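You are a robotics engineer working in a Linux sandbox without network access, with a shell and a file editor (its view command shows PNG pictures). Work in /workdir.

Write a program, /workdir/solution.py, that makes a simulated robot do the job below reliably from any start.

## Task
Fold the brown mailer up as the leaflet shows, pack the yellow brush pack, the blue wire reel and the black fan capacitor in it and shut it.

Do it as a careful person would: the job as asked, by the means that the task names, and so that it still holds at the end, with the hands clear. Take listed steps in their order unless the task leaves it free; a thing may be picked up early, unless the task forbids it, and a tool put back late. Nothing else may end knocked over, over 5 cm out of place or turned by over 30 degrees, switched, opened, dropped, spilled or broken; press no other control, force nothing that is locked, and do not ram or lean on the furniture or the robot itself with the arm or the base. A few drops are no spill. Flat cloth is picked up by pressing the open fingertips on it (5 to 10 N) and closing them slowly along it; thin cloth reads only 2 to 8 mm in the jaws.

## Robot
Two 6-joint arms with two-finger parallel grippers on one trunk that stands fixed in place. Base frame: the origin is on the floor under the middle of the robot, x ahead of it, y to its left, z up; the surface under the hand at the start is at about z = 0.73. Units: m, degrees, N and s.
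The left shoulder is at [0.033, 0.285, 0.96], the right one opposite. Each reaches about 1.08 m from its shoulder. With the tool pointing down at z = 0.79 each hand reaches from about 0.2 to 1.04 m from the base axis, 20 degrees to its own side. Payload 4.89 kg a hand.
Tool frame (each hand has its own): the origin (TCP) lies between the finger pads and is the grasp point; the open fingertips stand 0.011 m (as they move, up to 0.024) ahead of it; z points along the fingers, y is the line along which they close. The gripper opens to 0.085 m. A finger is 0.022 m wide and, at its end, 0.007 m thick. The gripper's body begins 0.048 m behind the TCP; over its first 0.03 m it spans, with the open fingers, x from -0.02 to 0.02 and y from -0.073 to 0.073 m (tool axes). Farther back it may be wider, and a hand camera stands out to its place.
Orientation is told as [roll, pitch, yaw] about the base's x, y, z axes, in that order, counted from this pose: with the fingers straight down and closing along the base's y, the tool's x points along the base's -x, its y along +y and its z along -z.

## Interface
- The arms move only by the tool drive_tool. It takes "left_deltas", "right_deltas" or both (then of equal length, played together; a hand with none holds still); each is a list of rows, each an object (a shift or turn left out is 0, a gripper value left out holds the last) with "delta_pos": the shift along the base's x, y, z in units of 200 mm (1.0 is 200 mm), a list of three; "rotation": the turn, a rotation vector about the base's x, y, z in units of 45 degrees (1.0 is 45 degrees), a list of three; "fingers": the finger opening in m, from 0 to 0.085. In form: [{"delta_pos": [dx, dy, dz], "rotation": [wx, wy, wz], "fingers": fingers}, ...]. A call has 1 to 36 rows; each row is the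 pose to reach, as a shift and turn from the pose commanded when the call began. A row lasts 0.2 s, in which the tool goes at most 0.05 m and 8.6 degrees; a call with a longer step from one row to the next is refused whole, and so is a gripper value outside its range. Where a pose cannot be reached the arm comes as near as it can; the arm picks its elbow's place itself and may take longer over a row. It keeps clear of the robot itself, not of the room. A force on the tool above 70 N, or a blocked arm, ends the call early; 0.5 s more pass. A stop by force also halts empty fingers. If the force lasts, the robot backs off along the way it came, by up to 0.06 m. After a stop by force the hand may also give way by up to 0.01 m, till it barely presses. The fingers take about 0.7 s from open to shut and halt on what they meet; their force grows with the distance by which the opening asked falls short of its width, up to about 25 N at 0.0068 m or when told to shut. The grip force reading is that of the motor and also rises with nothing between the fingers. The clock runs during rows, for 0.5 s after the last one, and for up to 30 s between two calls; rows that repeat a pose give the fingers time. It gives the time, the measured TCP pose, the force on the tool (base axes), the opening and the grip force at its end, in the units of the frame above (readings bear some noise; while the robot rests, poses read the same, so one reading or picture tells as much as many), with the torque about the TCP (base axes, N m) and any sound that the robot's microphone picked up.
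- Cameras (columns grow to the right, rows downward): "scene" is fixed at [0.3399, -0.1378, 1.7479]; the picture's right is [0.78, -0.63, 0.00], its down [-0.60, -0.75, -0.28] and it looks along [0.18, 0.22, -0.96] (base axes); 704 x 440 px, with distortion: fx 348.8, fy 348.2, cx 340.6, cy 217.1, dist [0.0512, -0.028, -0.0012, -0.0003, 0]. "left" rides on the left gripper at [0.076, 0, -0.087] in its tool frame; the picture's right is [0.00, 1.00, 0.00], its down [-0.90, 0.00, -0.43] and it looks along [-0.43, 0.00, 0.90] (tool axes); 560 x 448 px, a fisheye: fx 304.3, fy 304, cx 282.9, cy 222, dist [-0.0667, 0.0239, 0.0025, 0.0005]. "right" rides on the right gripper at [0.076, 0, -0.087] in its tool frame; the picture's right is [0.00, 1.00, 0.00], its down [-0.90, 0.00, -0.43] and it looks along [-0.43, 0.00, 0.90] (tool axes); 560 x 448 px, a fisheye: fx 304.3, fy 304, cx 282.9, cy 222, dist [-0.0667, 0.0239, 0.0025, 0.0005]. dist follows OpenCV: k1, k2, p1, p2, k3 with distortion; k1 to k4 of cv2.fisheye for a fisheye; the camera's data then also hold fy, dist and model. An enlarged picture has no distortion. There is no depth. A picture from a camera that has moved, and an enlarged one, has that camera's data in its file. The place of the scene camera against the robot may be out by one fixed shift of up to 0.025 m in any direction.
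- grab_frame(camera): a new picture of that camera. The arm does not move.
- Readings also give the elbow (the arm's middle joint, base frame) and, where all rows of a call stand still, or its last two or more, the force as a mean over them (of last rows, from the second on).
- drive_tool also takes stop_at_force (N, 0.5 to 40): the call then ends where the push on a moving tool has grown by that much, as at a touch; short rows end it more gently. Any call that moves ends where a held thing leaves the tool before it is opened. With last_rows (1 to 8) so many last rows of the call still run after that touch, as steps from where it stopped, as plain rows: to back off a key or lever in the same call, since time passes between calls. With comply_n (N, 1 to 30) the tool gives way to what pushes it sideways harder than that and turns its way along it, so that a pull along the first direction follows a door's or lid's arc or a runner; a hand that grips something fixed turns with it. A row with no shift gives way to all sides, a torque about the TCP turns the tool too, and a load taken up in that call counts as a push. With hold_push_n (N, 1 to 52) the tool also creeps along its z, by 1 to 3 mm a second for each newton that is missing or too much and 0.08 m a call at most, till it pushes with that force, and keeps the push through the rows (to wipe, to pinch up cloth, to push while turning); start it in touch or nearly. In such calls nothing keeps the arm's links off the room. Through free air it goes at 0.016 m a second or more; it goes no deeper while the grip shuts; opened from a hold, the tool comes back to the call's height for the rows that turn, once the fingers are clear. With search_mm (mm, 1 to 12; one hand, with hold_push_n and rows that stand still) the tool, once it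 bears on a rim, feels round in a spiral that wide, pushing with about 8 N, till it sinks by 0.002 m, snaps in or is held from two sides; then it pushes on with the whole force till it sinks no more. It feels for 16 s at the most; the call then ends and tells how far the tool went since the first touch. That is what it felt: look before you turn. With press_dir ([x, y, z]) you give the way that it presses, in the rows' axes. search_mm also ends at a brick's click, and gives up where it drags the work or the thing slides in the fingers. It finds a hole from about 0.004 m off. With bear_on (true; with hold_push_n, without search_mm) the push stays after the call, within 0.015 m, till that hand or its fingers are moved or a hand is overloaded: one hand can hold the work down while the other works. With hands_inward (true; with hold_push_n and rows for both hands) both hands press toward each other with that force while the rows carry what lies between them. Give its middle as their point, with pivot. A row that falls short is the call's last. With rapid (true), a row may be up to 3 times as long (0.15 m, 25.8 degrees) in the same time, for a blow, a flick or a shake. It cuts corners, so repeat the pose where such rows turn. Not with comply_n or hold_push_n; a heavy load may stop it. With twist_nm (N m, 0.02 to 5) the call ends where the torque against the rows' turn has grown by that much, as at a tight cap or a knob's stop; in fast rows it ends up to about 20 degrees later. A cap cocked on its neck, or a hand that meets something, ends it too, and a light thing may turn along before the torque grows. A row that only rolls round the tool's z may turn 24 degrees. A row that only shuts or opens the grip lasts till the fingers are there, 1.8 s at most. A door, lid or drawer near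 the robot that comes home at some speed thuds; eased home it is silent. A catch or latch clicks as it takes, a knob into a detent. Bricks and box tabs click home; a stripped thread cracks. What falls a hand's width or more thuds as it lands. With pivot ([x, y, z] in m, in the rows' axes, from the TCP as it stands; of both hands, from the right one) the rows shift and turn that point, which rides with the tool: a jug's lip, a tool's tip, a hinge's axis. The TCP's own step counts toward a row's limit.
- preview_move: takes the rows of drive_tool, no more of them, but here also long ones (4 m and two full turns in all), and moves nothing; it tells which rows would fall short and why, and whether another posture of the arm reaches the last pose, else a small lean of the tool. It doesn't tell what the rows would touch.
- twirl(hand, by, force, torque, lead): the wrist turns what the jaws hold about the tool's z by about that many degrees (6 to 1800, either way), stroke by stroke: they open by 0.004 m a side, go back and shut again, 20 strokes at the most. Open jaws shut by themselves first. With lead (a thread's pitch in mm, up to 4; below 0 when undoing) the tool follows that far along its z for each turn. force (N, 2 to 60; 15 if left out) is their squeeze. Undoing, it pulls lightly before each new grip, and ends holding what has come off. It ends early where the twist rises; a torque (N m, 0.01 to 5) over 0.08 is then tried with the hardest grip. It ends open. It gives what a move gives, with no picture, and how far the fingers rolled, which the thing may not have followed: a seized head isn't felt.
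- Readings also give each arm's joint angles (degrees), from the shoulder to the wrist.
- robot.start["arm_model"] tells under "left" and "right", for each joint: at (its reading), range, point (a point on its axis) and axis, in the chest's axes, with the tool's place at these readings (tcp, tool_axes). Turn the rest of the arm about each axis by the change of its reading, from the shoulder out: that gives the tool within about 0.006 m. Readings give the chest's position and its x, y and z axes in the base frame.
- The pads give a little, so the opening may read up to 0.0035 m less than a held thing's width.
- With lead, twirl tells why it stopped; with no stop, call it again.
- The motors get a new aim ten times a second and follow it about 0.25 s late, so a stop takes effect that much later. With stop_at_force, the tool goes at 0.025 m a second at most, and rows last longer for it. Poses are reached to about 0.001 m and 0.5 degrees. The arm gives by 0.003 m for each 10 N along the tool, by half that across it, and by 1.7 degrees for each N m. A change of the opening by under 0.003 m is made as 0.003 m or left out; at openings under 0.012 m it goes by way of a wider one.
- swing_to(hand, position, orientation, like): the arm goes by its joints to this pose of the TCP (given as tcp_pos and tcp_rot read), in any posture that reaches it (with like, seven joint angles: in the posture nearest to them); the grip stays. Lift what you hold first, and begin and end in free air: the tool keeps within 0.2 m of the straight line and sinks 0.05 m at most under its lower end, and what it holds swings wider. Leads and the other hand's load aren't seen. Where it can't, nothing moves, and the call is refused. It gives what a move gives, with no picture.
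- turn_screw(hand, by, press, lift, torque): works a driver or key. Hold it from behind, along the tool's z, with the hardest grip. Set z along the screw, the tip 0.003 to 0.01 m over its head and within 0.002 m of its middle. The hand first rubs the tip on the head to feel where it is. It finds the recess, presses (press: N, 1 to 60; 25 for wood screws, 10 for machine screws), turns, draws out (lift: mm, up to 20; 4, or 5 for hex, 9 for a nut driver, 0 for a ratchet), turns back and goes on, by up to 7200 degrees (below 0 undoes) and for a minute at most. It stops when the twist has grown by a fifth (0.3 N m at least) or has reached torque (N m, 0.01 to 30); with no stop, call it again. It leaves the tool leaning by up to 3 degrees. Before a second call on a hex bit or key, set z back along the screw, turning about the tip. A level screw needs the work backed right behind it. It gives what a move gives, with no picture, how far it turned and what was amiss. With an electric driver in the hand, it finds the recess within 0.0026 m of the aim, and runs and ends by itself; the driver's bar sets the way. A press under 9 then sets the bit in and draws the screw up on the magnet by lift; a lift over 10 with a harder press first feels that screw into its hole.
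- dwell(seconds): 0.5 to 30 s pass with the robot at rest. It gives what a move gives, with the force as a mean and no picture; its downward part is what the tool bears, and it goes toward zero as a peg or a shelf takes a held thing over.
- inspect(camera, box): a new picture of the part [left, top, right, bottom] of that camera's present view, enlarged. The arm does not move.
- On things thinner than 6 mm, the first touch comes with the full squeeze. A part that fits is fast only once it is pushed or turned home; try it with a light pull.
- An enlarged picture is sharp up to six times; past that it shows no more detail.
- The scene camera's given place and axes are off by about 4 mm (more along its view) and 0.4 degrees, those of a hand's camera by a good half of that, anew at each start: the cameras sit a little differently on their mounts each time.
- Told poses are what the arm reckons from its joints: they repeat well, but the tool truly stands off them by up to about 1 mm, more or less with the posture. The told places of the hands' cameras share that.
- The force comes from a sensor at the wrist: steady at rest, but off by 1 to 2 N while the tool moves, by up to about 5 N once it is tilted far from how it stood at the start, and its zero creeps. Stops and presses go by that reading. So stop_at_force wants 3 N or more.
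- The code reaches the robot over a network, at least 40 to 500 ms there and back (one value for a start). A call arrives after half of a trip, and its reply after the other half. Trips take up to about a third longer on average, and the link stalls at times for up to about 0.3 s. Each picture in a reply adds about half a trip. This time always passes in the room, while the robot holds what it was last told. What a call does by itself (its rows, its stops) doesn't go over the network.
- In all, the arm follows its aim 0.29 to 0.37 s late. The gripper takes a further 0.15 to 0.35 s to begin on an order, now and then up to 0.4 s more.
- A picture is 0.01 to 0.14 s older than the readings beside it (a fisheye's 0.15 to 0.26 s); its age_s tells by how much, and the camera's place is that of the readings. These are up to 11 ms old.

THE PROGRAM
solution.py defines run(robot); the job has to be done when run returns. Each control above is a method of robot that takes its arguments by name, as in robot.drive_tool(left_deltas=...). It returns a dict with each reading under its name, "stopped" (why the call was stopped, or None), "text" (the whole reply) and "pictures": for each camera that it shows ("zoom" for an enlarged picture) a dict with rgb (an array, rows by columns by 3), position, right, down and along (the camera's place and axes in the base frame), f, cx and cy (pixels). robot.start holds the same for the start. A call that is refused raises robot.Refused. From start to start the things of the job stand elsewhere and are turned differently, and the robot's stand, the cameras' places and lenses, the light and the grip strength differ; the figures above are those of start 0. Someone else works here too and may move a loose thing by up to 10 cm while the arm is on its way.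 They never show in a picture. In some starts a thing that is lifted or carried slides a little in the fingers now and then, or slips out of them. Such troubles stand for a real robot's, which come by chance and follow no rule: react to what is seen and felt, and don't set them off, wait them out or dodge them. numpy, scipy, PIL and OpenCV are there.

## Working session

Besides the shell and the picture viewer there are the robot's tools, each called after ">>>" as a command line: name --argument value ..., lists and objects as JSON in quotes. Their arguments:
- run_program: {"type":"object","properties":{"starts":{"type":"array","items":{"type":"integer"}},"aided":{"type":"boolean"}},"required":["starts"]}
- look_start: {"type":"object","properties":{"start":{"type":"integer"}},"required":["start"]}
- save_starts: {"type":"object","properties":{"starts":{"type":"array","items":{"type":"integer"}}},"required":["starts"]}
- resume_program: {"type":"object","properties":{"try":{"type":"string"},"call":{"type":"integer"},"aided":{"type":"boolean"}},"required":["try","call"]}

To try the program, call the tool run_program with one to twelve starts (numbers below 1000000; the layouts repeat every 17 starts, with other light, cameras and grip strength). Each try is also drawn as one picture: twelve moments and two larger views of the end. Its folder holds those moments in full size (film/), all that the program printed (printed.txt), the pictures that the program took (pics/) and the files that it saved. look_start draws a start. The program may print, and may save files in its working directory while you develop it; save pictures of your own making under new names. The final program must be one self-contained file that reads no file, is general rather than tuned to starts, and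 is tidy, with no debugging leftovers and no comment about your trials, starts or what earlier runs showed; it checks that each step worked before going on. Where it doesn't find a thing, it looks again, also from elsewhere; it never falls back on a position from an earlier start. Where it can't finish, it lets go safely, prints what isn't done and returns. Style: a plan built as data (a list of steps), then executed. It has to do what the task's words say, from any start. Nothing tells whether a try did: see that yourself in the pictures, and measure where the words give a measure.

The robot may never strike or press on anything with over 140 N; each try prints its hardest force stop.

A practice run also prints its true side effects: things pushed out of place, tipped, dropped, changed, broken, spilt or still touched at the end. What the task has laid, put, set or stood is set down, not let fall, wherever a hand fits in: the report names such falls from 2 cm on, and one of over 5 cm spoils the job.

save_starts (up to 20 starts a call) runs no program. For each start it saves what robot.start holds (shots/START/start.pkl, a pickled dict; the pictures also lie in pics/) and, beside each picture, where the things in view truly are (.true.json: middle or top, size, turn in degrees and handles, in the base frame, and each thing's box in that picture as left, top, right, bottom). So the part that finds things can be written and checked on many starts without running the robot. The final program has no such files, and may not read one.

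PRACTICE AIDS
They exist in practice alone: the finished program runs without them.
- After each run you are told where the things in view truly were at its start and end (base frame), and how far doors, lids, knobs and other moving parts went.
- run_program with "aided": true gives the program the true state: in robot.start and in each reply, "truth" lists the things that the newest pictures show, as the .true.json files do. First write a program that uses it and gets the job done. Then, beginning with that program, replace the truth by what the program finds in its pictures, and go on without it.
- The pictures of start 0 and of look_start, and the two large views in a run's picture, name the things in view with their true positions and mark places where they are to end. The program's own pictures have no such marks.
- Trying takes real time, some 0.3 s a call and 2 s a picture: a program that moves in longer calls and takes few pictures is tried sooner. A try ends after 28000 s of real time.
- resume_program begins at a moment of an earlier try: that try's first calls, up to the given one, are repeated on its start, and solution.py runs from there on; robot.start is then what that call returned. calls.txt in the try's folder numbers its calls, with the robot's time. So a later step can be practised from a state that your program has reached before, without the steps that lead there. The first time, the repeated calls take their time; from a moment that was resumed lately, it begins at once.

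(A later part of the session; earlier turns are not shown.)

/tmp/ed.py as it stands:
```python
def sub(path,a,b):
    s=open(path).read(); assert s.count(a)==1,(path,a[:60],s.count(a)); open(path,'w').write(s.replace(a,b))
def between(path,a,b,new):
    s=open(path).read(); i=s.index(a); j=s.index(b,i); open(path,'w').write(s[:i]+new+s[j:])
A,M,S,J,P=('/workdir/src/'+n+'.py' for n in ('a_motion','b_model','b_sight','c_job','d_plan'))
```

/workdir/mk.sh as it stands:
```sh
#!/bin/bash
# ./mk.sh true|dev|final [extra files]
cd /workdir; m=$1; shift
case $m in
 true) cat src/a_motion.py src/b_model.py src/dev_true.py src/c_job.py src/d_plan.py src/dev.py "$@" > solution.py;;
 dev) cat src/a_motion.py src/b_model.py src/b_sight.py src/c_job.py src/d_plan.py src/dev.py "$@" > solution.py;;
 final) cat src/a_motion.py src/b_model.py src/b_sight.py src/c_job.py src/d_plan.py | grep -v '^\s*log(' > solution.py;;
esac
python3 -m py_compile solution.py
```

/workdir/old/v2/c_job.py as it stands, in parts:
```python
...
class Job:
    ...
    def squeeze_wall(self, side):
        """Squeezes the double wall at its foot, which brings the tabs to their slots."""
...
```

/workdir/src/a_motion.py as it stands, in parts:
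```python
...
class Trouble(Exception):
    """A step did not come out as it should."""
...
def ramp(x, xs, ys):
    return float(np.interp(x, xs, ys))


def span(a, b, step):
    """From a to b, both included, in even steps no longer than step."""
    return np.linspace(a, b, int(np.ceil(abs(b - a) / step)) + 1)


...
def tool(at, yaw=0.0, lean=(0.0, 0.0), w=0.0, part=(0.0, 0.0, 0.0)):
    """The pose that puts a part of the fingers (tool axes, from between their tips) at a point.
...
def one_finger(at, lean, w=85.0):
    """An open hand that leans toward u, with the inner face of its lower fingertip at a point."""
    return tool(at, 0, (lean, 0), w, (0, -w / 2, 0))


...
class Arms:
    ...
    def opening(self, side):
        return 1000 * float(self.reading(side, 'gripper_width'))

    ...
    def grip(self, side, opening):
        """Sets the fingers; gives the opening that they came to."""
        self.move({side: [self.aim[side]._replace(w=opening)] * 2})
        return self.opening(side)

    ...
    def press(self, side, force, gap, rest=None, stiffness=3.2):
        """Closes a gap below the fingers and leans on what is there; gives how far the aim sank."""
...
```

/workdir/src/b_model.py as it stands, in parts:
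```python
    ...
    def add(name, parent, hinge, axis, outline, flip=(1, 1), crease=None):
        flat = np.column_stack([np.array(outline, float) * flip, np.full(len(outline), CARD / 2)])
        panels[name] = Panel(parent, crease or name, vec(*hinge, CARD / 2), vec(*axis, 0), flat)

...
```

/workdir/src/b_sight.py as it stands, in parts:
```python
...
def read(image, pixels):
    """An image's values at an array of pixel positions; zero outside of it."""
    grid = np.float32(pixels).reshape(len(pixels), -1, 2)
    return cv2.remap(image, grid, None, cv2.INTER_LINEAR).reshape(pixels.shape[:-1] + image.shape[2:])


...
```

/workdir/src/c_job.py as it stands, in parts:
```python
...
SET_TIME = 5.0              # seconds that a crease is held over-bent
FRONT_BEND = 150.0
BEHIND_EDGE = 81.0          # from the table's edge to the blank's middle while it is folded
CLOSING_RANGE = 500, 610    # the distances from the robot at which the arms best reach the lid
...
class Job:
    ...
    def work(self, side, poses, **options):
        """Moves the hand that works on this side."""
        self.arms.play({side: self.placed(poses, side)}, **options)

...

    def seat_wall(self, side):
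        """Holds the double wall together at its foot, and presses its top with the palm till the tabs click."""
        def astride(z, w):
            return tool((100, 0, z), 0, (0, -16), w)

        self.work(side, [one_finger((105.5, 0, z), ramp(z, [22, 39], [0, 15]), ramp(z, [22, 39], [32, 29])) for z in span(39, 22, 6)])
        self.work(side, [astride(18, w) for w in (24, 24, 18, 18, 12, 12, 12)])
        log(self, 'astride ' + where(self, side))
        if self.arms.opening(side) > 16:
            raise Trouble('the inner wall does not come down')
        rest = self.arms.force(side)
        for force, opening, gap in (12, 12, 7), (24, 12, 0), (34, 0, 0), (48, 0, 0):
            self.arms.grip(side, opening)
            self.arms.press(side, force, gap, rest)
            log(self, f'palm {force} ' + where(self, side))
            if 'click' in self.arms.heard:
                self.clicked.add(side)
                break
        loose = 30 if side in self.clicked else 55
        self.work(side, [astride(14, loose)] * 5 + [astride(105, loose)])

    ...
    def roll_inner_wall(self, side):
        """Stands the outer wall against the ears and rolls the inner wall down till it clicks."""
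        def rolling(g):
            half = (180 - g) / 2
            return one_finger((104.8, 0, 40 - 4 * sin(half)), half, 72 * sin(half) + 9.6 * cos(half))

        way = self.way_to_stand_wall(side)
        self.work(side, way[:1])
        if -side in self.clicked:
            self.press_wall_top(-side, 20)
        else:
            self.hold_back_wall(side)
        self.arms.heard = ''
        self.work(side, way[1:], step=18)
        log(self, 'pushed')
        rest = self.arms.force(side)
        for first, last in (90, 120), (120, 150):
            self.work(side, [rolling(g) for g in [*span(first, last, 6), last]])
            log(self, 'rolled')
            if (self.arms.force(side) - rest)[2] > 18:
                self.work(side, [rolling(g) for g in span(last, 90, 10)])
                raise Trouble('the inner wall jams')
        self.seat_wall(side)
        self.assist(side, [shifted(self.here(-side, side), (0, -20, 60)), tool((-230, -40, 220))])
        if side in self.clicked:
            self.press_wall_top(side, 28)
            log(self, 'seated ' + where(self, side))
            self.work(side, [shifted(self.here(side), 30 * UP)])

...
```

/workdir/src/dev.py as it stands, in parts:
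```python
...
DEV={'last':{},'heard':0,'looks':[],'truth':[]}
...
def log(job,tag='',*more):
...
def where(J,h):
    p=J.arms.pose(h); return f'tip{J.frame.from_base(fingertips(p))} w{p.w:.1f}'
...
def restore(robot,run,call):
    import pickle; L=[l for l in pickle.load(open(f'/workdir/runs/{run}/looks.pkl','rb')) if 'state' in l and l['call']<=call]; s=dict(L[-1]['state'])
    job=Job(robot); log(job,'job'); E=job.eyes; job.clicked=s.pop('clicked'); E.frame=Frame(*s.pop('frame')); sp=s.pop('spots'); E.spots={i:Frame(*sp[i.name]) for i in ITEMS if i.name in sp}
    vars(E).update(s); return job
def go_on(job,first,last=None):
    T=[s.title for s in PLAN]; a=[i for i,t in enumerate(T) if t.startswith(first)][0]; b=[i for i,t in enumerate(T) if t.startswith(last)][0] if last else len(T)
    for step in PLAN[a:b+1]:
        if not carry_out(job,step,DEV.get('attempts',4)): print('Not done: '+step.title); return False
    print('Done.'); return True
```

```bash
cd /workdir && cat src/b_sight.py
```

```text
# ---------------------------------------------------------------------------------------------
# Sight. Colours are logarithmic: hue tells card from wood, and warmth tells both from the floor.
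# Panels that face away from the light look warmer, which tells one panel from another.
# ---------------------------------------------------------------------------------------------

HUE, WARMTH, BRIGHTNESS = range(3)
COLOUR_STEP = vec(0.025, 0.12, 0.25)        # a plain difference in each of the three
SHADE_HUE = -0.12                           # how the card's hue goes with its warmth in the shade
WELL_SEEN, BARELY_SEEN = 0.8, 0.6           # shares of the model's borders found in the pictures


class View:
    """A picture of a hand's fisheye camera, taken with the fingers shut."""

    def __init__(self, name, picture):
        self.name, self.dist = name, np.asarray(picture['dist'], float)
        self.focal, self.centre = vec(picture['f'], picture['fy']), vec(picture['cx'], picture['cy'])
        self.told = 1000 * vec(*picture['position']), np.array([picture[axis] for axis in ('right', 'down', 'along')], float)
        self.eye, self.axes = self.told
        rgb = cv2.GaussianBlur(picture['rgb'].astype(np.float32), (0, 0), 0.9)
        red, green, blue = np.moveaxis(np.log(rgb + 8), -1, 0)
        self.burnt_out = np.clip((rgb[..., 0] - 246) / 6, 0, 1) * np.maximum(0, green + 0.68 * (green - blue) - red)
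        red = red + self.burnt_out
        self.colour = np.dstack([green - 0.6 * red - 0.4 * blue, red - blue, (red + green + blue) / 3])
        self.shade = self.colour[..., WARMTH] - 0.15 * self.colour[..., BRIGHTNESS]
        rows, columns = np.indices(red.shape)
        aside = np.abs(columns - self.centre[0])
        above_fingers = rows - self.centre[1] < np.where(aside < 48, 18, 80)
        self.usable = (above_fingers & (np.hypot(aside, rows - self.centre[1]) < 305)).astype(np.float32)
        self.tint = self.is_card = None

    def mount(self, error):
        """Corrects the camera's place by a shift and a turn in its own axes."""
        eye, axes = self.told
        self.eye, self.axes = eye + error[:3] @ axes, turn(error[3:]) @ axes

    def guess_card(self):
        """Rates each pixel from -1 to 1 as card, which is less red than the wood that it lies on."""
        hue, warmth = self.colour[..., HUE], self.colour[..., WARMTH]
        brown = (warmth > np.quantile(warmth[self.usable > 0], 0.85) - 0.2) & (self.usable > 0)
        wood, card = np.quantile(hue[brown], (0.15, 0.85))
        return np.float32(np.where(brown, np.clip(2 * (hue - wood) / (card - wood) - 1, -1, 1), -self.usable))

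    def know_card(self, card):
        """Rates each pixel from 0 to 1 as card, given the colour of card that lies flat."""
        self.tint = self.colour - np.float32(card)
        shaded = np.clip(self.tint[..., WARMTH], 0, 0.35)
        hue = (self.tint[..., HUE] - SHADE_HUE * shaded) / COLOUR_STEP[HUE]
        warmth = (self.tint[..., WARMTH] - shaded) / COLOUR_STEP[WARMTH]
        self.is_card = np.float32(1 / (1 + np.hypot(np.where(hue > 0, hue / 2, hue), warmth / 1.3) ** 4))

    def rate(self, colour):
        """Rates each pixel from 0 to 1 as having the colour of an item's top, or as brown."""
        hue, warmth, brightness = np.moveaxis(self.tint, -1, 0)
        margins = {'yellow': [(hue + 0.6 * self.burnt_out - 0.1) / 0.12, (warmth + 0.05) / 0.2],
                   'blue': [(-0.8 - warmth) / 0.5],
                   'black': [(-0.22 - warmth) / 0.2, (warmth + 0.8) / 0.2, (0.35 - brightness) / 0.2],
                   'brown': [(warmth + 0.22) / 0.3]}[colour]
        return np.float32(np.clip(0.5 + np.min(margins, axis=0), 0, 1))

    def _bent(self, angle):
        return angle * np.polyval([*self.dist[::-1], 1.0], angle ** 2)

    def pixels(self, points):
        local = (points - self.eye) @ self.axes.T
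        radius = np.linalg.norm(local[..., :2], axis=-1, keepdims=True) + 1e-9
        return self.centre + self.focal * local[..., :2] * self._bent(np.arctan2(radius, local[..., 2:])) / radius

    def rays(self, pixels):
        flat = (pixels - self.centre) / self.focal
        radius = np.linalg.norm(flat, axis=-1, keepdims=True) + 1e-9
        angles = np.linspace(0, 1.5, 200)
        angle = np.interp(radius, self._bent(angles), angles)
        return np.concatenate([flat * np.sin(angle) / radius, np.cos(angle)], axis=-1) @ self.axes

    def on_level(self, pixels, z):
        rays = self.rays(pixels)
        return self.eye + rays * (z - self.eye[2]) / np.minimum(rays[..., 2:], -1e-3)


def read(image, pixels):
    """An image's values at an array of pixel positions; zero outside of it."""
    grid = np.float32(pixels).reshape(len(pixels), -1, 2)
    return cv2.remap(image, grid, None, cv2.INTER_LINEAR).reshape(pixels.shape[:-1] + image.shape[2:])


Borders = namedtuple('Borders', 'panels points out found expected')


def panel_shades(view, mailer):
    """The shade of each panel in a picture, NaN where little of it shows; the last is for none."""
    pixels = view.pixels(mailer.place(FACE_PANEL, FACE_POINT))
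    shows = (mailer.hit(view.eye, view.rays(pixels)) == FACE_PANEL) & (read(view.usable * view.is_card, pixels) > 0.25)
    shade = read(view.shade, pixels)
    groups = [shade[shows & (FACE_PANEL == number)] for number in range(len(PANELS) + 1)]
    return np.array([np.median(group) if len(group) > 3 else np.nan for group in groups])


def find_borders(view, mailer, reach):
    """Follows the model's rims where they border on another colour, and finds that border in
    the picture, up to reach pixels away."""
    def seen(points):
        return view.pixels(mailer.place(RIM_PANEL, points))

    middle = seen(RIM_POINT)
    along = seen(RIM_POINT + np.cross(UP, RIM_OUT)) - middle
    out = along[:, ::-1] * (1, -1) / (np.linalg.norm(along, axis=1, keepdims=True) + 1e-9)
    outward, upward = (np.sum((seen(RIM_POINT + way) - middle) * out, axis=1) for way in (RIM_OUT, UP))
    out *= np.sign(outward)[:, None]
    panel, beyond, farther = (mailer.hit(view.eye, view.rays(middle + k * out)) for k in (-2.5, 2.5, 5))
    shades = panel_shades(view, mailer)
    contrast = shades[panel] - shades[beyond]
    facing = np.einsum('pi,pi->p', view.eye - mailer.t, mailer.R[:, :, 2])[RIM_PANEL]
    points = RIM_POINT + np.outer(np.sign(np.where(beyond < 0, outward * upward, facing)), CARD / 2 * UP)
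    rim = seen(points)
    keep = ((panel == RIM_PANEL) & (beyond == farther) & ((beyond < 0) | (np.abs(contrast) > 0.11))
            & (read(view.usable, rim[:, None] + [[-4], [4]] * out[:, None]).min(axis=1) > 0.9))
    if not keep.any():
        return Borders(RIM_PANEL[:0], points[:0], out[:0], rim[:0], 0)
    rim, out, beyond, contrast = rim[keep], out[keep], beyond[keep, None], contrast[keep, None]
    offsets = np.arange(-reach - 3, reach + 4.0)
    across = rim[:, None] + offsets[:, None] * out[:, None]
    colour, is_card = read(view.colour, across), read(view.is_card, across)
    alike = np.where(beyond < 0, is_card, np.clip((read(view.shade, across) - shades[beyond]) / contrast, 0, 1))
    drop = cv2.filter2D(np.float32(alike), -1, np.float32([[1, 1, 1, 0, -1, -1, -1]]) / 3) * read(view.usable, across)
    best = 3 + (drop * np.exp(-(offsets / (1.5 * reach)) ** 2))[:, 3:-3].argmax(axis=1)
    change = np.sum(np.gradient(colour / COLOUR_STEP, axis=1) ** 2, axis=2)
    weight = change * (np.abs(offsets - offsets[best, None]) < 2.5) + 1e-9
    found = rim + (weight @ offsets / weight.sum(axis=1))[:, None] * out
    clear = drop[np.arange(len(rim)), best] > 0.4
    return Borders(RIM_PANEL[keep][clear], points[keep][clear], out[clear], found[clear], len(rim))


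def refine(views, build, leeway, reaches):
    """Moves a model's rims onto the pictures' borders; build makes the model for given changes.

    Gives the changes, and the share of the expected borders that the model then lies on."""
    def misses(changes):
        mailer = build(changes)
        return np.concatenate([np.sum((view.pixels(mailer.place(b.panels, b.points)) - b.found) * b.out, axis=1)
                               for view, b in zip(views, borders)])

    changes = np.zeros(len(leeway))
    for reach in reaches:
        mailer = build(changes)
        borders = [find_borders(view, mailer, reach) for view in views]
        miss = misses(changes)
        slopes = np.array([(misses(changes + 0.05 * way) - miss) / 0.05 for way in np.eye(len(leeway))])
        step = np.zeros(len(leeway))
        for scale in reach * vec(0.6, 0.4, 0.3, 0.25, 0.25):
            weighted = slopes * 0.3 / (1 + ((miss + step @ slopes) / scale) ** 2) ** 2
            step = -np.linalg.solve(weighted @ slopes.T + np.diag(leeway ** -2.0), weighted @ miss + changes * leeway ** -2.0)
        changes = changes + step
    return changes, np.sum(np.abs(misses(changes)) < 1.6) / max(100, sum(b.expected for b in borders))


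def best_place(views, ratings, mailer, reach, swing):
    """Of the shifts and turns of the model within reach, the one that covers the most card."""
    frame, points = mailer.frame, mailer.frame.from_base(mailer.place(FACE_PANEL[::3], FACE_POINT[::3]))
    for pitch, pace in (24, 10), (7, 3):
        shifts = np.array([(x, y, 0) for x in span(-reach, reach, pitch) for y in span(-reach, reach, pitch)])
        turns = span(-swing, swing, pace)
        cover = np.array([sum(read(rating, view.pixels(frame.moved(turned=turned).to_base(points) + shifts[:, None])).sum(axis=1)
                              for view, rating in zip(views, ratings)) for turned in turns])
        k, n = np.unravel_index(cover.argmax(), cover.shape)
        frame, reach, swing = frame.moved(*shifts[n], turns[k]), pitch, pace
    return frame


def best_folds(views, mailer, creases):
    """Of all the angles of these creases, those at which the model covers just the card, with
    each panel of one shade."""
    def merit_of(panels):
        means = np.bincount(panels + 1, is_card * shade) / (np.bincount(panels + 1, is_card) + 1e-9)
        even = 1 / (1 + ((shade - means[panels + 1]) / 0.12) ** 2)
        return np.sum(np.where(panels < 0, 1 - is_card, is_card * (0.3 + 0.7 * even)))

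    now, step = vec(*(mailer.folds[crease] for crease in creases)), 4 * len(creases)
    choices = [[angle for angle in np.arange(a % step - 8, 97 if 'wall' in crease else 112, step)] for a, crease in zip(now, creases)]
    choices = np.array(list(itertools.product(*choices)))
    models = [Mailer(mailer.frame, {**mailer.folds, **dict(zip(creases, angles))}) for angles in choices]
    rims = np.array([model.place(RIM_PANEL[::3], RIM_POINT[::3]) for model in models])
    swept = rims[:, np.ptp(rims, axis=0).any(axis=1)].reshape(-1, 3)
    merit = -0.5 * np.abs(choices - now).sum(axis=1)
    for view in views:
        area = np.zeros(view.usable.shape, np.uint8)
        cv2.fillConvexPoly(area, cv2.convexHull(np.int32(view.pixels(swept))), 1)
        rows, columns = 3 * np.array(np.nonzero((area * view.usable)[::3, ::3]))
        is_card, shade = view.is_card[rows, columns], view.shade[rows, columns]
        rays = view.rays(np.column_stack([columns, rows]))
        merit += [merit_of(model.hit(view.eye, rays)) for model in models]
    return {**mailer.folds, **dict(zip(creases, choices[merit.argmax()]))}


def match_item(view, item, z):
    """The places where a picture shows something like the item: how alike, and its frame."""
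    def match(frames):
        pixels = view.pixels(np.array([frame.to_base(bands) for frame in frames]))
        inner, rim, near, far = np.moveaxis(read(rating, pixels).mean(axis=2), 1, 0)
        alike = (inner + 2 * rim - 2 * near - far) / 3
        return alike.max(), frames[alike.argmax()]

    rating = view.rate(item.colour) * view.usable
    bands = np.array([outline_of(item, margin) for margin in (-8, -2.5, 2.5, 7)])
    if item.colour == 'yellow':
        bands[..., 2] /= 2
    blobs = cv2.morphologyEx(np.uint8(rating > 0.5), cv2.MORPH_OPEN, np.ones((3, 3), np.uint8))
    _, _, stats, centres = cv2.connectedComponentsWithStats(cv2.dilate(blobs, np.ones((3, 3), np.uint8)))
    for area, centre in zip(stats[1:, cv2.CC_STAT_AREA], centres[1:]):
        frame = Frame(*view.on_level(centre, z + bands[0, 0, 2])[:2], z, 0)
        if not 0.35 < area / (cv2.contourArea(np.float32(view.pixels(frame.to_base(bands[2])))) + 1) < 2.5:
            continue
        for shift, turns in (4, range(0, 180, 10)), (2, (-6, -3, 0, 3, 6)), (0.8, (-1.5, 0, 1.5)):
            steps = shift * np.arange(-2, 3)
            alike, frame = match([frame.moved(dx, dy, 0, turned) for dx in steps for dy in steps
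                                  for turned in ([0] if item.round else turns)])
        yield alike, frame


class Eyes:
    """Keeps track of the mailer, the table's edge and the things to be packed."""

    def __init__(self, robot):
        self.robot = robot
        self.frame, self.folds = Frame(580, 0, 730, FACING), dict.fromkeys(CREASES, 0.0)
        self.mounts = {name: np.zeros(6) for name in HAND.values()}
        self.card, self.spots = {}, {}

    @property
    def mailer(self):
        return Mailer(self.frame, self.folds)

    def view(self, name):
        view = View(name, self.robot.grab_frame(camera=name)['pictures'][name])
        view.mount(self.mounts[name])
        if name in self.card:
            view.know_card(self.card[name])
        return view

    def fit(self, views, reaches=(14, 9, 5, 3, 3)):
        """Refines the frame and the folds; gives how well they then agree with the pictures."""
        def build(changes):
            folds = {crease: self.folds[crease] + change for crease, change in zip(CREASES, changes[3:])}
            return Mailer(self.frame.moved(*changes[:2], turned=changes[2]), folds)

        standing = self.folds['back wall'] > 5
        leeway = [5.0 if abs(self.folds[crease]) > 5 or (standing and crease == 'lid') else 0.01 for crease in CREASES]
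        changes, agreement = refine(views, build, vec(20, 20, 8, *leeway), reaches)
        mailer = build(changes)
        self.frame, self.folds = mailer.frame, mailer.folds
        return agreement

    def learn_card(self, views, frame):
        """Takes the card's colour, as each camera renders it, from the flat blank."""
        inward = frame.to_base(RIM_POINT - 15 * RIM_OUT)
        for name in HAND.values():
            samples = []
            for view in (view for view in views if view.name == name):
                pixels = view.pixels(inward)
                samples += list(read(view.colour, pixels)[read(view.usable, pixels) > 0.9])
            if len(samples) < 100:
                return False
            self.card[name] = np.median(samples, axis=0)
        for view in views:
            view.know_card(self.card[view.name])
        return True

    def find_blank(self, views):
        """Finds the flat blank, and from it how the cameras truly sit on the hands."""
        def build(changes):
            for view in views:
                view.mount(changes[3:9] if view.name == 'left' else changes[9:])
            return Mailer(frame.moved(*changes[:2], turned=changes[2]), {})

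        frame = best_place(views, [view.guess_card() for view in views], Mailer(self.frame, {}), 260, 180)
        frame = Frame(*frame.origin, nearest_turn(frame.yaw))
        if not self.learn_card(views, frame):
            return False
        changes, agreement = refine(views, build, vec(20, 20, 8, *[2.5, 2.5, 2.5, 0.3, 0.3, 0.3] * 2), (14, 9, 5, 3, 3))
        log(self, 'blank', agreement)
        if agreement < BARELY_SEEN:
            return False
        self.frame, self.folds = build(changes).frame, dict.fromkeys(CREASES, 0.0)
        self.mounts = {'left': changes[3:9], 'right': changes[9:]}
        return True

    def refold(self, views, groups):
        """Tries all angles of each group of creases; gives how well the model then agrees."""
        self.fit(views, (14, 9, 5))
        for creases in groups:
            self.folds = best_folds(views, self.mailer, creases)
        return self.fit(views, (9, 5, 3, 3))

    def follow(self, views, worked):
        """Finds the mailer anew; worked gives the likely angles of the creases that were just folded.

        It tries what is likely first, then other folds, then other places."""
        before = self.frame, self.folds
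        likely = {**self.folds, **worked}
        best = 0.0, *before
        for attempt in range(6):
            if attempt in (0, 2, 4):
                self.frame, self.folds = before[0], before[1] if attempt == 4 else likely
            if attempt >= 2:
                ratings = [(2 * view.is_card - 1) * view.usable for view in views]
                self.frame = best_place(views, ratings, self.mailer, 140, 70)
            groups = [list(worked)] * bool(worked) + [[crease] for crease in CREASES if attempt]
            best = max(best, (self.refold(views, groups), self.frame, self.folds), key=lambda found: found[0])
            if best[0] > WELL_SEEN:
                break
        log(self, 'follow', best[0], attempt)
        self.frame, self.folds = best[1:] if best[0] > BARELY_SEEN else before
        return best[0] > BARELY_SEEN

    def find_edge(self, views):
        """Finds the table's near edge, as a straight border between brown and the floor."""
        ys, xs, slopes = np.arange(-400, 401, 16.0), np.arange(self.frame.origin[0] - 400, self.frame.origin[0]), span(-0.1, 0.1, 0.005)
        points = np.stack(np.broadcast_arrays(xs, ys[:, None], self.frame.origin[2]), axis=-1)
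        rise = 0
        for view in views:
            pixels = view.pixels(points)
            brown, usable = read(view.rate('brown'), pixels), read(view.usable, pixels)
            rise += cv2.filter2D(brown, -1, np.float32([[-1] * 5 + [0] + [1] * 5]) / 5) * cv2.erode(usable, np.ones((1, 13)))
        support = np.array([sum(np.roll(row, -round(slope * y)) for y, row in zip(ys, rise)) for slope in slopes])
        k, n = np.unravel_index(support.argmax(), support.shape)
        if support.max() < 15:
            raise Trouble("the table's edge is not to be seen")
        self.edge_x, self.edge_slope = xs[n], slopes[k]
        self.edge_yaw = FACING - np.degrees(slopes[k])

    def edge(self, y):
        return self.edge_x + self.edge_slope * y

    def find_item(self, item, views):
        """Finds an item on the table or in the box; gives whether it did."""
        def merit(match):
            alike, frame = match
            votes = sum(other - 0.4 for other, spot in found if np.linalg.norm(spot.origin - frame.origin) < 20)
            strayed = np.linalg.norm(frame.origin - self.spots.get(item, frame).origin)
            return alike + votes - min(0.3, strayed / 600)

        found = [(alike, frame) for view in views for alike, frame in match_item(view, item, self.frame.origin[2])
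                 if alike > 0.5 and self.edge(frame.origin[1]) < frame.origin[0] and np.hypot(*frame.origin[:2]) < 1050]
        if found:
            self.spots[item] = max(found, key=merit)[1]
        log(self, 'item', item, found)
        return bool(found)
```

```bash
cd /workdir && grep -n "def squeeze_wall" -A48 old/v2/c_job.py; grep -n "def roll_inner_wall" -A50 old/v2/c_job.py; ls runs | tail -30
```

```text
281:    def squeeze_wall(self, side):
282-        """Squeezes the double wall at its foot, which brings the tabs to their slots."""
283-        self.work(side, [one_finger((105.5, 0, z), ramp(z, [11, 39], [0, 15]), ramp(z, [11, 39], [38, 29])) for z in span(39, 11, 6)])
284-        shut = one_finger((105, 0, 11), 0, 10)
285-        self.work(side, [one_finger((105, 0, 11), 0, w) for w in (30, 30, 24, 24, 18, 18, 12, 12)] + [shut._replace(w=0)] * 3)
286-        log(self, 'squeezed ' + where(self, side))
287-        thickness = self.arms.opening(side)
288-        loose = shut._replace(w=min(85.0, thickness + 17))
289-        self.work(side, [loose] * 4 + [shifted(loose, 95 * UP)])
290-        if thickness > 15:
291-            raise Trouble('the inner wall does not come down')
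292-
293-    def way_to_stand_wall(self, side):
294-        """Pushes the outer wall up against the ears, with the inner wall lying over the box."""
295-        def upper_finger(at, w):
296-            return tool(at, 0, (48, 0), w, (0, w / 2, 0))
297-
298-        def pushing(a, g):
299-            top = vec(103.3 + 74 * cos(a), 0, 1.5 + 74 * sin(a))
300-            at = top + 38 * vec(cos(a + g), 0, sin(a + g)) + 3 * vec(sin(a + g), 0, -cos(a + g))
301-            return upper_finger(at, ramp(a, [55, 75], [20, 58]))
302-
303-        resting, *creases = (self.eyes.folds[f'{HAND[side]} {name}'] for name in ('outer wall', 'wall top', 'inner wall'))
304-        if sum(creases) < 35:
305-            below_end = upper_finger((119 + 154 * cos(resting), 0, 154 * sin(resting) - 28), 20)
306-            way = [shifted(below_end, (35, -10, 130)), shifted(below_end, (25, 0, 25)), below_end, below_end]
307-            way += [pushing(a, ramp(a, [45, 90], [15, 40])) for a in span(resting + 14, 90, 7)]
308-            return way + [pushing(90, g) for g in span(40, 85, 8)]
309-        way = [one_finger((u, 0, z), 48, 80) for u, z in ((270, 150), (250, 32), (150, 26), (125, 36), (108, 40))]
310-        return way + [pushing(90, 85)] * 2
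311-
312-    def roll_inner_wall(self, side):
313-        """Stands the outer wall against the ears and rolls the inner wall down till it clicks."""
314-        def rolling(g):
315-            half = (180 - g) / 2
316-            return one_finger((104.8, 0, 40 - 4 * sin(half)), half, 72 * sin(half) + 9.6 * cos(half))
317-
318-        way = self.way_to_stand_wall(side)
319-        self.work(side, way[:1])
320-        if -side in self.clicked:
321-            self.press_wall_top(-side, 20)
322-        else:
323-            self.hold_back_wall(side)
324-        self.arms.heard = ''
325-        self.work(side, way[1:], step=18)
326-        log(self, 'pushed')
327-        rest = self.arms.force(side)
328-        for first, last in (90, 120), (120, 150):
329-            self.work(side, [rolling(g) for g in [*span(first, last, 6), last]])
312:    def roll_inner_wall(self, side):
313-        """Stands the outer wall against the ears and rolls the inner wall down till it clicks."""
314-        def rolling(g):
315-            half = (180 - g) / 2
316-            return one_finger((104.8, 0, 40 - 4 * sin(half)), half, 72 * sin(half) + 9.6 * cos(half))
317-
318-        way = self.way_to_stand_wall(side)
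319-        self.work(side, way[:1])
320-        if -side in self.clicked:
321-            self.press_wall_top(-side, 20)
322-        else:
323-            self.hold_back_wall(side)
324-        self.arms.heard = ''
325-        self.work(side, way[1:], step=18)
326-        log(self, 'pushed')
327-        rest = self.arms.force(side)
328-        for first, last in (90, 120), (120, 150):
329-            self.work(side, [rolling(g) for g in [*span(first, last, 6), last]])
330-            log(self, 'rolled')
331-            if (self.arms.force(side) - rest)[2] > 18:
332-                self.work(side, [rolling(g) for g in span(last, 90, 10)])
333-                raise Trouble('the inner wall jams')
334-        self.squeeze_wall(side)
335-        self.assist(side, [shifted(self.here(-side, side), (0, -20, 60)), tool((-230, -40, 220))])
336-        for attempt in range(3):
337-            if attempt:
338-                astride = one_finger((108, 0, 39), 10, 45)
339-                self.work(side, [shifted(astride, 60 * UP)] * 4 + [astride])
340-                self.squeeze_wall(side)
341-            self.press_wall_top(side, 28)
342-            log(self, 'seated ' + where(self, side))
343-            self.work(side, [shifted(self.here(side), 30 * UP)])
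344-            if 'click' in self.arms.heard:
345-                self.clicked.add(side)
346-                return
347-        raise Trouble('the tabs did not click into their slots')
348-
349-    def slide_back(self):
350-        """Takes the box by its left wall and slides it away from the table's edge."""
351-        x = self.frame.origin[0]
352-        goal = self.frame.moved(max(0.0, np.clip(x + 40, *CLOSING_RANGE) - x), turned=-90 - self.frame.yaw)
353-        astride = tool((100, 0, 52), 0, (0, -8), 10)._replace(w=36)
354-        self.work(LEFT, [shifted(astride, 60 * UP), astride])
355-        if not 6 < self.arms.grip(LEFT, 0) < 14:
356-            raise Trouble('the side wall is not in the fingers')
357-        self.arms.play({LEFT: [goal.place(self.here(LEFT, RIGHT))] * 2}, step=12, swing=2)
358-        self.eyes.frame = goal
359-        self.arms.grip(LEFT, 30)
360-
361-    # Packing ---------------------------------------------------------------------------------
362-
027_start4
028_start4
029_start4
030_start0
030_start11
030_start14
030_start15
030_start16
030_start2
030_start3
030_start6
030_start7
030_start9
031_start1
031_start10
031_start12
031_start13
031_start4
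031_start5
031_start8
032_start102
032_start103
032_start104
032_start105
033_start105
034_start105
035_start106
035_start107
035_start108
035_start109
```

```bash
cd /workdir && for r in 035_start106 035_start109; do echo == $r; grep -n "RAISE THE RIGHT OUTER" -A45 runs/$r/log.txt | cut -c1-220; done
```

```text
== 035_start106
48:283 #132 RAISE THE RIGHT OUTER WALL: F=88 rt=1 ri=1 | 424 45 -89  
49-      ~ 0.85 0 x-2.3 rw-4.8
50-    ! taken
51-296 #140 back wall held 25 1.2: B=87 | 424 45 -89 L[-2 -2 12] 
52-302 #141 pushed: rt=69 ri=12 | 423 46 -90 L[-1 -2 11] R[0 1 3] 
53-304 #142 rolled: rt=100 ri=14 | 423 46 -90 L[0 -2 11] R[-1 1 4] 
54-308 #144 rolled: rfe=90 ri=47 | 423 46 -90 L[1 -2 14] R[-2 1 4] 
55-    ! stopped in row 7 (right hand): the held thing left the tool
56-312 #146 astride tip[101.1   1.2  22.4] w14.8: lbe=83 lo=37 rt=71 ri=104 | 424 42 -90 L[0 -2 13] R[2 1 12] 
57-320 #151 palm 12 tip[100.5   0.3   9.3] w12.2: lbe=85 lo=35 rt=89 ri=90 | 425 44 -90 L[1 -3 12] R[5 -1 25] 
58-    ! heard: click, click / stopped in row 3 (right hand): the held thing left the tool
59-331 #157 seated tip[97.2 -9.4 75.4] w0.0: B=89 rt=94 ri=86 | 425 44 -90 R[1 -4 27] 
60-335 #161 ROLL DOWN THE RIGHT INNER WALL:  | 425 44 -90  
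61-      ~ 0.83 1 x-1.6 rfe+8.6
62-    ! taken
63-351 #166 pushed: lbe=90 lo=90 lt=70 li=11 | 425 44 -90 L[-2 0 2] R[1 -3 19] 
64-353 #167 rolled: lt=100 li=15 | 425 44 -90 L[-2 0 2] R[1 -3 19] 
65-357 #169 rolled: lfe=90 lt=98 li=48 | 425 43 -90 R[2 -3 19] 
66-    ! stopped in row 7 (left hand): the held thing left the tool
67-362 #171 astride tip[-101.6   -0.2   18.8] w12.9: lt=70 li=107 | 425 46 -90 L[-5 0 5] R[-3 0 18] 
68-366 #175 palm 12 tip[-101.1    0.    11.4] w13.7:  | 425 45 -90 L[-4 -3 17] R[-3 0 18] 
69-369 #178 palm 24 tip[-101.1   -0.    10.9] w13.7:  | 425 45 -90 L[-6 -1 29] R[-3 0 17] 
70-372 #180 palm 34 tip[-102.2   -0.    10.8] w11.0: li=109 | 425 45 -90 L[-8 -2 41] R[-2 1 18] 
71-374 #182 palm 48 tip[-102.1   -0.1   10.4] w11.0:  | 425 45 -90 L[-10 -1 57] R[-2 0 19] 
72-381 #187 ROLL DOWN THE LEFT INNER WALL: lid=4 | 424 44 -90  
73-      ~ 0.77 5 x-1.7 lid+4.4 rfe+7.9
74-    ! taken
75-roll down the left inner wall: the tabs did not click into their slots
76-381 #187 TROUBLE:  | 424 44 -90  
77-400 #192 pushed:  | 424 44 -90 R[0 -3 19] 
78-402 #193 rolled:  | 424 44 -90 R[-1 -2 19] 
79-404 #194 rolled:  | 424 44 -90 R[-1 -2 19] 
80-409 #196 astride tip[-99.7   0.2  19.4] w14.4: li=104 | 424 45 -90 L[-1 1 3] R[0 -2 19] 
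81-412 #199 palm 12 tip[-99.8  -0.   11.5] w14.1: li=106 | 424 45 -90 L[-1 0 14] R[-1 -2 19] 
82-414 #201 palm 24 tip[-99.8   0.1  11.2] w13.7:  | 424 45 -90 L[-2 -1 25] R[-1 -1 19] 
83-418 #204 palm 34 tip[-101.3   -0.2   10.2] w10.6: li=110 | 425 45 -90 L[-7 0 40] R[0 -1 19] 
84-422 #207 palm 48 tip[-101.9    0.     8.2] w9.5: lt=91 li=89 | 425 44 -90 L[-10 -4 46] R[-1 -1 18] 
85-    ! heard: click, click
86-432 #213 seated tip[-97.5  -9.1  75.1] w0.0: F=90 lt=94 li=86 | 424 44 -90 L[0 -6 27] 
87-436 #217 ROLL DOWN THE LEFT INNER WALL:  | 424 44 -90  
88-      ~ 0.80 1 x-1.5 lfe+4.4 rfe+6.5
89-    ! taken
90-449 #224 SLIDE THE BOX BACK FROM THE TABLE'S EDGE: lt=92 | 502 43 -90  
91-      ~ 0.80 0 lid+4.0 lfe+4.2 rfe+6.6
92-    ! taken
93-      ~yellow err [-3.6  7.2] -2 0.53@505,-261
== 035_start109
51:312 #142 RAISE THE RIGHT OUTER WALL: F=86 rt=1 ri=1 | 528 6 -90  
52-      ~ 0.79 5 lw-4.0
53-    ! taken
54-330 #149 back wall held 24 1.5: B=86 | 528 6 -90 L[-2 -3 12] 
55-336 #150 pushed: rt=69 ri=11 | 528 6 -91 L[-1 -3 11] R[3 1 1] 
56-339 #151 rolled: rt=99 ri=14 | 528 6 -91 L[-1 -3 11] R[2 0 3] 
57-343 #153 rolled: ri=48 | 528 6 -91 L[0 -3 11] R[-1 0 3] 
58-    ! stopped in row 7 (right hand): the held thing left the tool
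59-347 #155 astride tip[98.   1.4 22.4] w24.0: lbe=84 rt=90 ri=76 | 529 1 -90 L[0 -3 10] R[-5 3 8] 
60-roll down the right inner wall: the inner wall does not come down
61-347 #155 TROUBLE:  | 529 1 -90 L[0 -3 10] R[-5 3 8] 
62-356 #161 ROLL DOWN THE RIGHT INNER WALL: rfe=88 ro=51 rt=58 ri=40 | 529 2 -91  
63-      ~ 0.78 5 lw-4.0 rfe+3.5
64-    ! taken
65-roll down the right inner wall: the right outer wall rests at 49 degrees
66-356 #161 TROUBLE:  | 529 2 -91  
67-372 #167 back wall held 12 2.2: lo=39 | 529 2 -91 L[-1 -2 11] 
68-377 #168 pushed: ro=85 | 528 2 -91 L[-1 -2 11] R[3 0 -2] 
69-380 #169 rolled: rfe=90 ro=87 rt=74 ri=49 | 528 2 -91 L[-1 -3 11] 
70-382 #170 rolled: ro=89 rt=89 ri=62 | 528 3 -92 L[-1 -2 11] 
71-388 #172 astride tip[99.4  0.9 20.2] w19.2: lbe=80 lo=35 rt=77 ri=94 | 529 -3 -91 L[1 -2 10] R[1 1 8] 
72-roll down the right inner wall: the inner wall does not come down
73-388 #172 TROUBLE:  | 529 -3 -91 L[1 -2 10] R[1 1 8] 
74-398 #178 ROLL DOWN THE RIGHT INNER WALL: rfe=88 ro=51 rt=56 ri=57 | 529 -2 -91  
75-      ~ 0.74 5 lw-4.0
76-    ! taken
77-roll down the right inner wall: the right outer wall rests at 49 degrees
78-398 #178 TROUBLE:  | 529 -2 -91  
79-Not done: roll down the right inner wall; roll down the left inner wall; slide the box back from the table's edge; pack the yellow brush pack; pack the blue wire reel; pack the black fan capacitor; fold the right wing
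```

```bash
cd /workdir && for r in runs/030_* runs/031_*; do f=$r/log.txt; [ -f $f ] || f=$r/printed.txt; echo == $r; grep -E "squeezed|seated|click|jams" $f | cut -c1-170 | head -8; done
```

```text
== runs/030_start0
376 #174 squeezed tip[95.   3.4 21.5] w34.5: rfe=90 lbe=79 rbe=90 lo=40 ro=90 rt=41 ri=113 | 469 -3 -88 L[0 -5 9] R[-10  4 22] 
== runs/030_start11
327 #148 squeezed tip[98.   0.3 21.2] w70.7: rfe=91 lbe=75 rbe=89 lo=40 ro=89 rt=35 ri=99 | 627 -13 -91 L[1 -2 8] R[-4 -1 4] 
349 #157 seated tip[93.9 -9.7 81.3] w0.0: B=78 rfe=93 rbe=98 ro=58 rt=30 ri=83 | 625 -13 -91 R[-7 -6 31] 
358 #161 squeezed tip[101.8   1.7  28.6] w72.0: B=80 rfe=91 rbe=75 ro=41 rt=46 ri=71 | 627 13 -91 R[7 -2 20] 
408 #185 squeezed tip[100.2   0.2  11. ] w2.9: lo=31 ro=0 rt=41 ri=97 | 629 82 -91 L[1 -3 13] 
455 #208 squeezed tip[99.3 -0.4 11. ] w3.2: ro=11 rt=28 ri=63 | 627 82 -92 L[1 -2 11] 
== runs/030_start14
302 #144 squeezed tip[96.9  0.4 19.7] w62.0: rfe=90 lbe=80 rbe=89 ro=89 rt=30 ri=105 | 588 41 -90 L[0 -1 11] R[-4 1 7] 
324 #154 seated tip[94.7 -9.8 80.7] w0.0: F=79 B=78 rfe=94 rbe=98 ro=57 ri=84 | 588 40 -90 R[-5 -7 31] 
332 #158 squeezed tip[102.7   2.4  26.4] w61.2: F=83 rfe=78 rbe=91 ro=42 rt=48 ri=70 | 588 71 -89 R[10 1 25] 
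383 #184 squeezed tip[100.   -0.3  11. ] w0.0: rbe=76 lo=32 ro=12 rt=28 ri=65 | 577 134 -89 L[0 -1 12] 
426 #207 squeezed tip[100.6   0.7  11.1] w0.0: rbe=79 lo=27 ro=11 rt=28 ri=66 | 580 133 -88 L[0 -1 12] 
== runs/030_start15
456 #187 squeezed tip[97.7  1.8 20.1] w54.0: rfe=90 lbe=81 rbe=89 lo=40 ro=90 rt=28 ri=114 | 426 -9 -90 L[0 -3 9] R[-6 0 12] 
479 #196 seated tip[100.1  -9.7  71. ] w0.0: F=80 B=76 rbe=86 ro=46 rt=38 ri=78 | 427 28 -89 R[9 -4 27] 
== runs/030_start16
353 #163 squeezed tip[98.2  0.4 20.3] w71.6: rfe=90 lbe=71 rbe=89 lo=40 ro=89 rt=31 ri=100 | 579 -11 -90 L[0 -1 12] R[-5 -1 4] 
374 #172 seated tip[93.5 -9.5 80.7] w0.0: B=78 rbe=99 ro=59 ri=83 | 577 -10 -90 R[-7 -7 31] 
387 #176 squeezed tip[101.    2.5  25.3] w72.0: B=81 rbe=74 ro=37 rt=46 ri=72 | 578 21 -89 R[6 0 14] 
436 #200 squeezed tip[99.5  0.2 10.5] w2.9: rfe=73 rbe=91 lo=31 | 576 86 -90 L[-1 -1 9] 
479 #222 squeezed tip[99.3  0.3 10.8] w3.2:  | 576 87 -90 L[0 -2 11] 
== runs/030_start2
386 #178 squeezed tip[99.9 -0.  27.2] w52.8: rfe=78 ro=22 rt=54 ri=74 | 437 70 -93 L[-2 0 7] R[8 -5 36] 
== runs/030_start3
349 #157 squeezed tip[97.6  0.8 18.9] w63.3: rfe=90 lbe=75 rbe=89 lo=40 ro=89 rt=32 ri=103 | 475 36 -91 L[0 -3 10] R[-4 1 4] 
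370 #166 seated tip[ 98.1 -10.1  76.6] w0.0: B=77 rbe=92 ro=50 rt=36 ri=80 | 477 59 -91 R[2 -5 26] 
379 #170 squeezed tip[97.3  0.6 20.3] w34.0: rfe=73 rbe=74 ro=0 rt=6 ri=138 | 471 94 -91 R[-7 0 17] 
425 #193 squeezed tip[99.5 -0.6 11.3] w0.0: rbe=76 lo=26 ro=12 rt=25 ri=76 | 474 98 -91 L[-1 -3 12] 
475 #219 squeezed tip[99.9 -0.7 11.3] w0.0: rbe=81 ro=11 rt=24 ri=75 | 476 97 -90 L[0 -2 13] 
== runs/030_start6
337 #165 squeezed tip[96.2  3.  38.6] w85.0: rfe=88 lbe=78 rbe=88 lo=28 rt=77 ri=33 | 521 60 -90 L[2 -4 11] R[-14  3 30] 
359 #175 seated tip[ 95.1 -10.   77.3] w0.0: B=78 rbe=95 ro=47 rt=47 ri=70 | 520 58 -91 R[-6 -8 35] 
367 #179 squeezed tip[99.8 -0.1 11.7] w0.0: F=79 B=74 rfe=90 rbe=91 ro=21 rt=64 | 518 49 -90  
406 #201 squeezed tip[98.5  0.2 11.8] w3.3: lid=4 rfe=86 rbe=87 rt=87 ri=96 | 521 54 -91 L[0 -4 12] R[-4 0 1] 
== runs/030_start7
314 #150 squeezed tip[95.5  4.1 21.1] w25.7: rfe=90 lbe=86 rbe=90 rt=45 ri=118 | 543 -41 -90 L[0 -6 12] R[-9 3 25] 
== runs/030_start9
409 #197 squeezed tip[98.5 -0.2  8.9] w9.6: rt=58 ri=122 | 573 8 -93 L[1 -1 7] R[-3 3 0] 
== runs/031_start1
== runs/031_start10
== runs/031_start12
== runs/031_start13
== runs/031_start4
== runs/031_start5
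== runs/031_start8
```

```bash
cd /workdir && mkdir -p old/v3 && cp src/*.py old/v3/ && python3 - <<'E'
exec(open('/tmp/ed.py').read())
between(J,"    def seat_wall(self, side):","    def way_to_stand_wall",'''    def squeeze_wall(self, side):
        """Closes the fingers on the double wall's foot, which brings the tabs over their slots."""
        self.work(side, [one_finger((105.5, 0, z), ramp(z, [10, 39], [0, 15]), ramp(z, [10, 39], [38, 29])) for z in span(39, 10, 6)])
        shut = one_finger((105, 0, 10), 0, 10)._replace(w=0)
        for _ in range(3):
            self.work(side, [one_finger((105, 0, 10), 0, w) for w in (30, 30, 24, 24, 18, 18, 12, 12)] + [shut] * 3)
            log(self, 'squeezed ' + where(self, side))
            if self.arms.opening(side) < 11:
                return
        raise Trouble('the inner wall does not come down')

    def seat_wall(self, side):
        """Holds the double wall together at its foot, and presses its top with the palm till the tabs click."""
        def astride(z, w, lean=-16):
            return tool((100, 0, z), 0, (0, lean), w)

        self.work(side, [astride(10, 14, 0)] * 4)
        for force in 35, 48, 60:
            self.work(side, [astride(16, 14)] * 3)
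            self.arms.grip(side, 0)
            log(self, 'astride ' + where(self, side))
            self.arms.press(side, force, 4)
            log(self, f'palm {force} ' + where(self, side))
            self.arms.grip(side, 14)
            if 'click' in self.arms.heard:
                self.clicked.add(side)
                break
        loose = 30 if side in self.clicked else 55
        self.work(side, [astride(14, loose)] * 5 + [astride(105, loose)])

''')
sub(J,"        self.seat_wall(side)\n","        self.squeeze_wall(side)\n        self.seat_wall(side)\n")
sub(J,"FRONT_BEND = 150.0\n","")
s=open(J).read().replace("FRONT_BEND","152"); open(J,'w').write(s)
E
cat > ex/r1.py <<'E'
def run(robot):
    DEV['attempts']=2
    job=restore(robot,'035_start109',142); go_on(job,'roll down the right','roll down the left')
E
./mk.sh dev ex/r1.py; sed -n 138,145p runs/035_start109/calls.txt | cut -c1-150
```

```text
138 307.1 s drive_tool
139 309.3 s drive_tool
140 312.5 s drive_tool
141 312.5 s grab_frame
142 312.6 s grab_frame
143 320.7 s drive_tool
144 323.7 s drive_tool
145 324.9 s drive_tool
```

>>> resume_program --try "035_start109" --call 142 --aided true

```text
start 109: the program ran to its end; ended at 436 s after 60 calls; force stops 0; side effects: none; picture: runs/036_start109/film.png
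truly, at the start (base frame, m): brown mailer middle [0.696, -0.085, 0.731], turned -98.0 degrees; yellow brush pack middle [0.592, -0.429, 0.738], turned 155.0 degrees; brown mailer inside top [0.7, -0.086, 0.733], turned -98.0 degrees; blue wire reel middle [0.739, -0.438, 0.738], turned 167.0 degrees; black fan capacitor middle [0.641, 0.248, 0.738], turned -19.0 degrees; brown mailer left front ear middle [0.615, 0.056, 0.731], turned to -0.0 degrees (shut 90.0, open 0.0); brown mailer left outer wall middle [0.715, 0.054, 0.731], turned to 0.0 degrees (shut 90.0, open 0.0); brown mailer left wall top middle [0.721, 0.093, 0.731], turned to 0.0 degrees (shut 90.0, open 0.0); brown mailer left inner wall middle [0.726, 0.132, 0.731], turned to 0.0 degrees (shut 90.0, open 0.0); brown mailer front wall middle [0.597, -0.071, 0.731], turned to 0.0 degrees (shut 90.0, open 0.0); brown mailer left back ear middle [0.812, 0.029, 0.731], turned to 0.0 degrees (shut 90.0, open 0.0); brown mailer back wall middle [0.796, -0.099, 0.731], turned to -0.0 degrees (shut 90.0, open 0.0); brown mailer right inner wall middle [0.666, -0.302, 0.731], turned to 0.0 degrees (shut 90.0, open 0.0); brown mailer right front ear middle [0.58, -0.199, 0.731], turned to -0.0 degrees (shut 90.0, open 0.0); brown mailer left lid wing middle [0.91, 0.006, 0.731], turned to 0.0 degrees (shut 90.0, open 0.0); brown mailer right wall top middle [0.672, -0.263, 0.731], turned to 0.0 degrees (shut 90.0, open 0.0)
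truly, at the end (base frame, m): brown mailer middle [0.53, 0.006, 0.731], turned -91.0 degrees; yellow brush pack middle [0.592, -0.429, 0.738], turned 155.0 degrees; brown mailer inside top [0.534, 0.006, 0.733], turned -91.0 degrees; blue wire reel middle [0.739, -0.438, 0.738], turned 167.0 degrees; black fan capacitor middle [0.641, 0.248, 0.738], turned -19.0 degrees; brown mailer tuck flap middle [0.584, 0.006, 0.962], turned to 1.1 degrees (shut 90.0, open 0.0); brown mailer right lid wing middle [0.588, -0.114, 0.867], turned to 0.3 degrees (shut 90.0, open 0.0); brown mailer left lid wing middle [0.593, 0.125, 0.867], turned to -0.9 degrees (shut 90.0, open 0.0); brown mailer lid middle [0.591, 0.005, 0.867], turned to 4.2 degrees (shut 90.0, open 0.0); brown mailer right wall top middle [0.528, -0.094, 0.804], turned to 92.9 degrees (shut 90.0, open 0.0); brown mailer left wall top middle [0.532, 0.107, 0.804], turned to 93.2 degrees (shut 90.0, open 0.0); brown mailer right outer wall middle [0.528, -0.097, 0.768], turned to 89.6 degrees (shut 90.0, open 0.0); brown mailer right inner wall middle [0.528, -0.09, 0.768], turned to 86.6 degrees (shut 90.0, open 0.0); brown mailer left outer wall middle [0.532, 0.11, 0.768], turned to 89.6 degrees (shut 90.0, open 0.0); brown mailer left inner wall middle [0.532, 0.103, 0.768], turned to 86.2 degrees (shut 90.0, open 0.0); brown mailer front wall middle [0.466, 0.008, 0.768], turned to 89.4 degrees (shut 90.0, open 0.0)
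truly, parts that move: brown mailer left front ear turns from 90 (shut) to 0 (open) degrees: -0 at the start, -19.9 to 154 on the way, 89.6 at the end; brown mailer left outer wall turns from 90 (shut) to 0 (open) degrees: 0 at the start, -0.1 to 90.4 on the way, 89.6 at the end; brown mailer left wall top turns from 90 (shut) to 0 (open) degrees: 0 at the start, -0.4 to 99.8 on the way, 93.2 at the end; brown mailer left inner wall turns from 90 (shut) to 0 (open) degrees: 0 at the start, 0 to 107.7 on the way, 86.2 at the end; brown mailer front wall turns from 90 (shut) to 0 (open) degrees: 0 at the start, -4.8 to 143.7 on the way, 89.4 at the end; brown mailer left back ear turns from 90 (shut) to 0 (open) degrees: 0 at the start, -3.9 to 154.2 on the way, 89.6 at the end; brown mailer back wall turns from 90 (shut) to 0 (open) degrees: -0 at the start, -1 to 89.5 on the way, 89.5 at the end; brown mailer right inner wall turns from 90 (shut) to 0 (open) degrees: 0 at the start, 0 to 108.8 on the way, 86.6 at the end
Done.
```

```bash
cd /workdir && cut -c1-200 runs/036_start109/log.txt
```

```text
327 #8 back wall held 24 2.2: F=86 B=86 lid=5 lfe=91 lbe=91 lo=41 | 528 6 -90 L[-3 -3 13] 
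333 #9 pushed: rfe=91 rbe=91 ro=90 rt=69 ri=11 | 528 6 -91 L[-1 -3 12] 
336 #10 rolled: rt=99 ri=14 | 528 6 -91 L[-1 -3 12] R[1 0 2] 
339 #12 rolled: ri=48 | 529 6 -91 L[-2 -3 16] R[-1 0 3] 
    ! stopped in row 7 (right hand): the held thing left the tool
344 #14 squeezed tip[99.5  0.5 12.2] w9.6: rt=71 ri=109 | 529 7 -91 L[0 -4 14] R[-4 0 7] 
350 #17 astride tip[99.5  0.6 15.8] w9.6: rt=81 ri=99 | 530 6 -91 L[-1 -4 14] 
    ! heard: click, click
353 #20 palm 35 tip[99.4  1.2 10.9] w9.6: rt=84 ri=96 | 530 6 -91 L[-1 -4 13] R[3 -3 32] 
367 #27 seated tip[97.  -9.9 75.6] w0.0: F=88 B=90 rt=93 ri=87 | 530 7 -91 R[0 -8 27] 
372 #31 ROLL DOWN THE RIGHT INNER WALL:  | 530 7 -91  
      ~ 0.72 5 lw-4.0
    ! taken
398 #38 pushed: lo=90 lt=69 li=11 | 530 7 -91 L[-3 -2 2] R[0 -5 20] 
401 #39 rolled: lt=100 li=14 | 530 7 -91 L[1 0 3] R[-1 -5 20] 
403 #40 rolled: li=47 | 530 7 -91 L[2 0 2] R[-1 -4 20] 
408 #42 squeezed tip[-100.5    0.    11.9] w9.1: lt=72 li=108 | 530 7 -91 L[1 1 6] R[-1 -4 19] 
414 #45 astride tip[-100.2   -0.6   16.1] w9.1: lt=81 li=99 | 530 7 -91 L[-2 0 0] R[0 -4 19] 
    ! heard: click, click
419 #49 palm 35 tip[-100.1    0.4   10.3] w9.1: lt=85 li=96 | 530 7 -91 L[-6 -4 33] R[0 -2 19] 
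431 #56 seated tip[-97.6 -10.5  74.9] w0.0: lt=94 li=86 | 530 6 -91 L[1 -7 26] 
436 #60 ROLL DOWN THE LEFT INNER WALL:  | 530 6 -91  
      ~ 0.74 5 y+1.9
    ! taken
Done.
```

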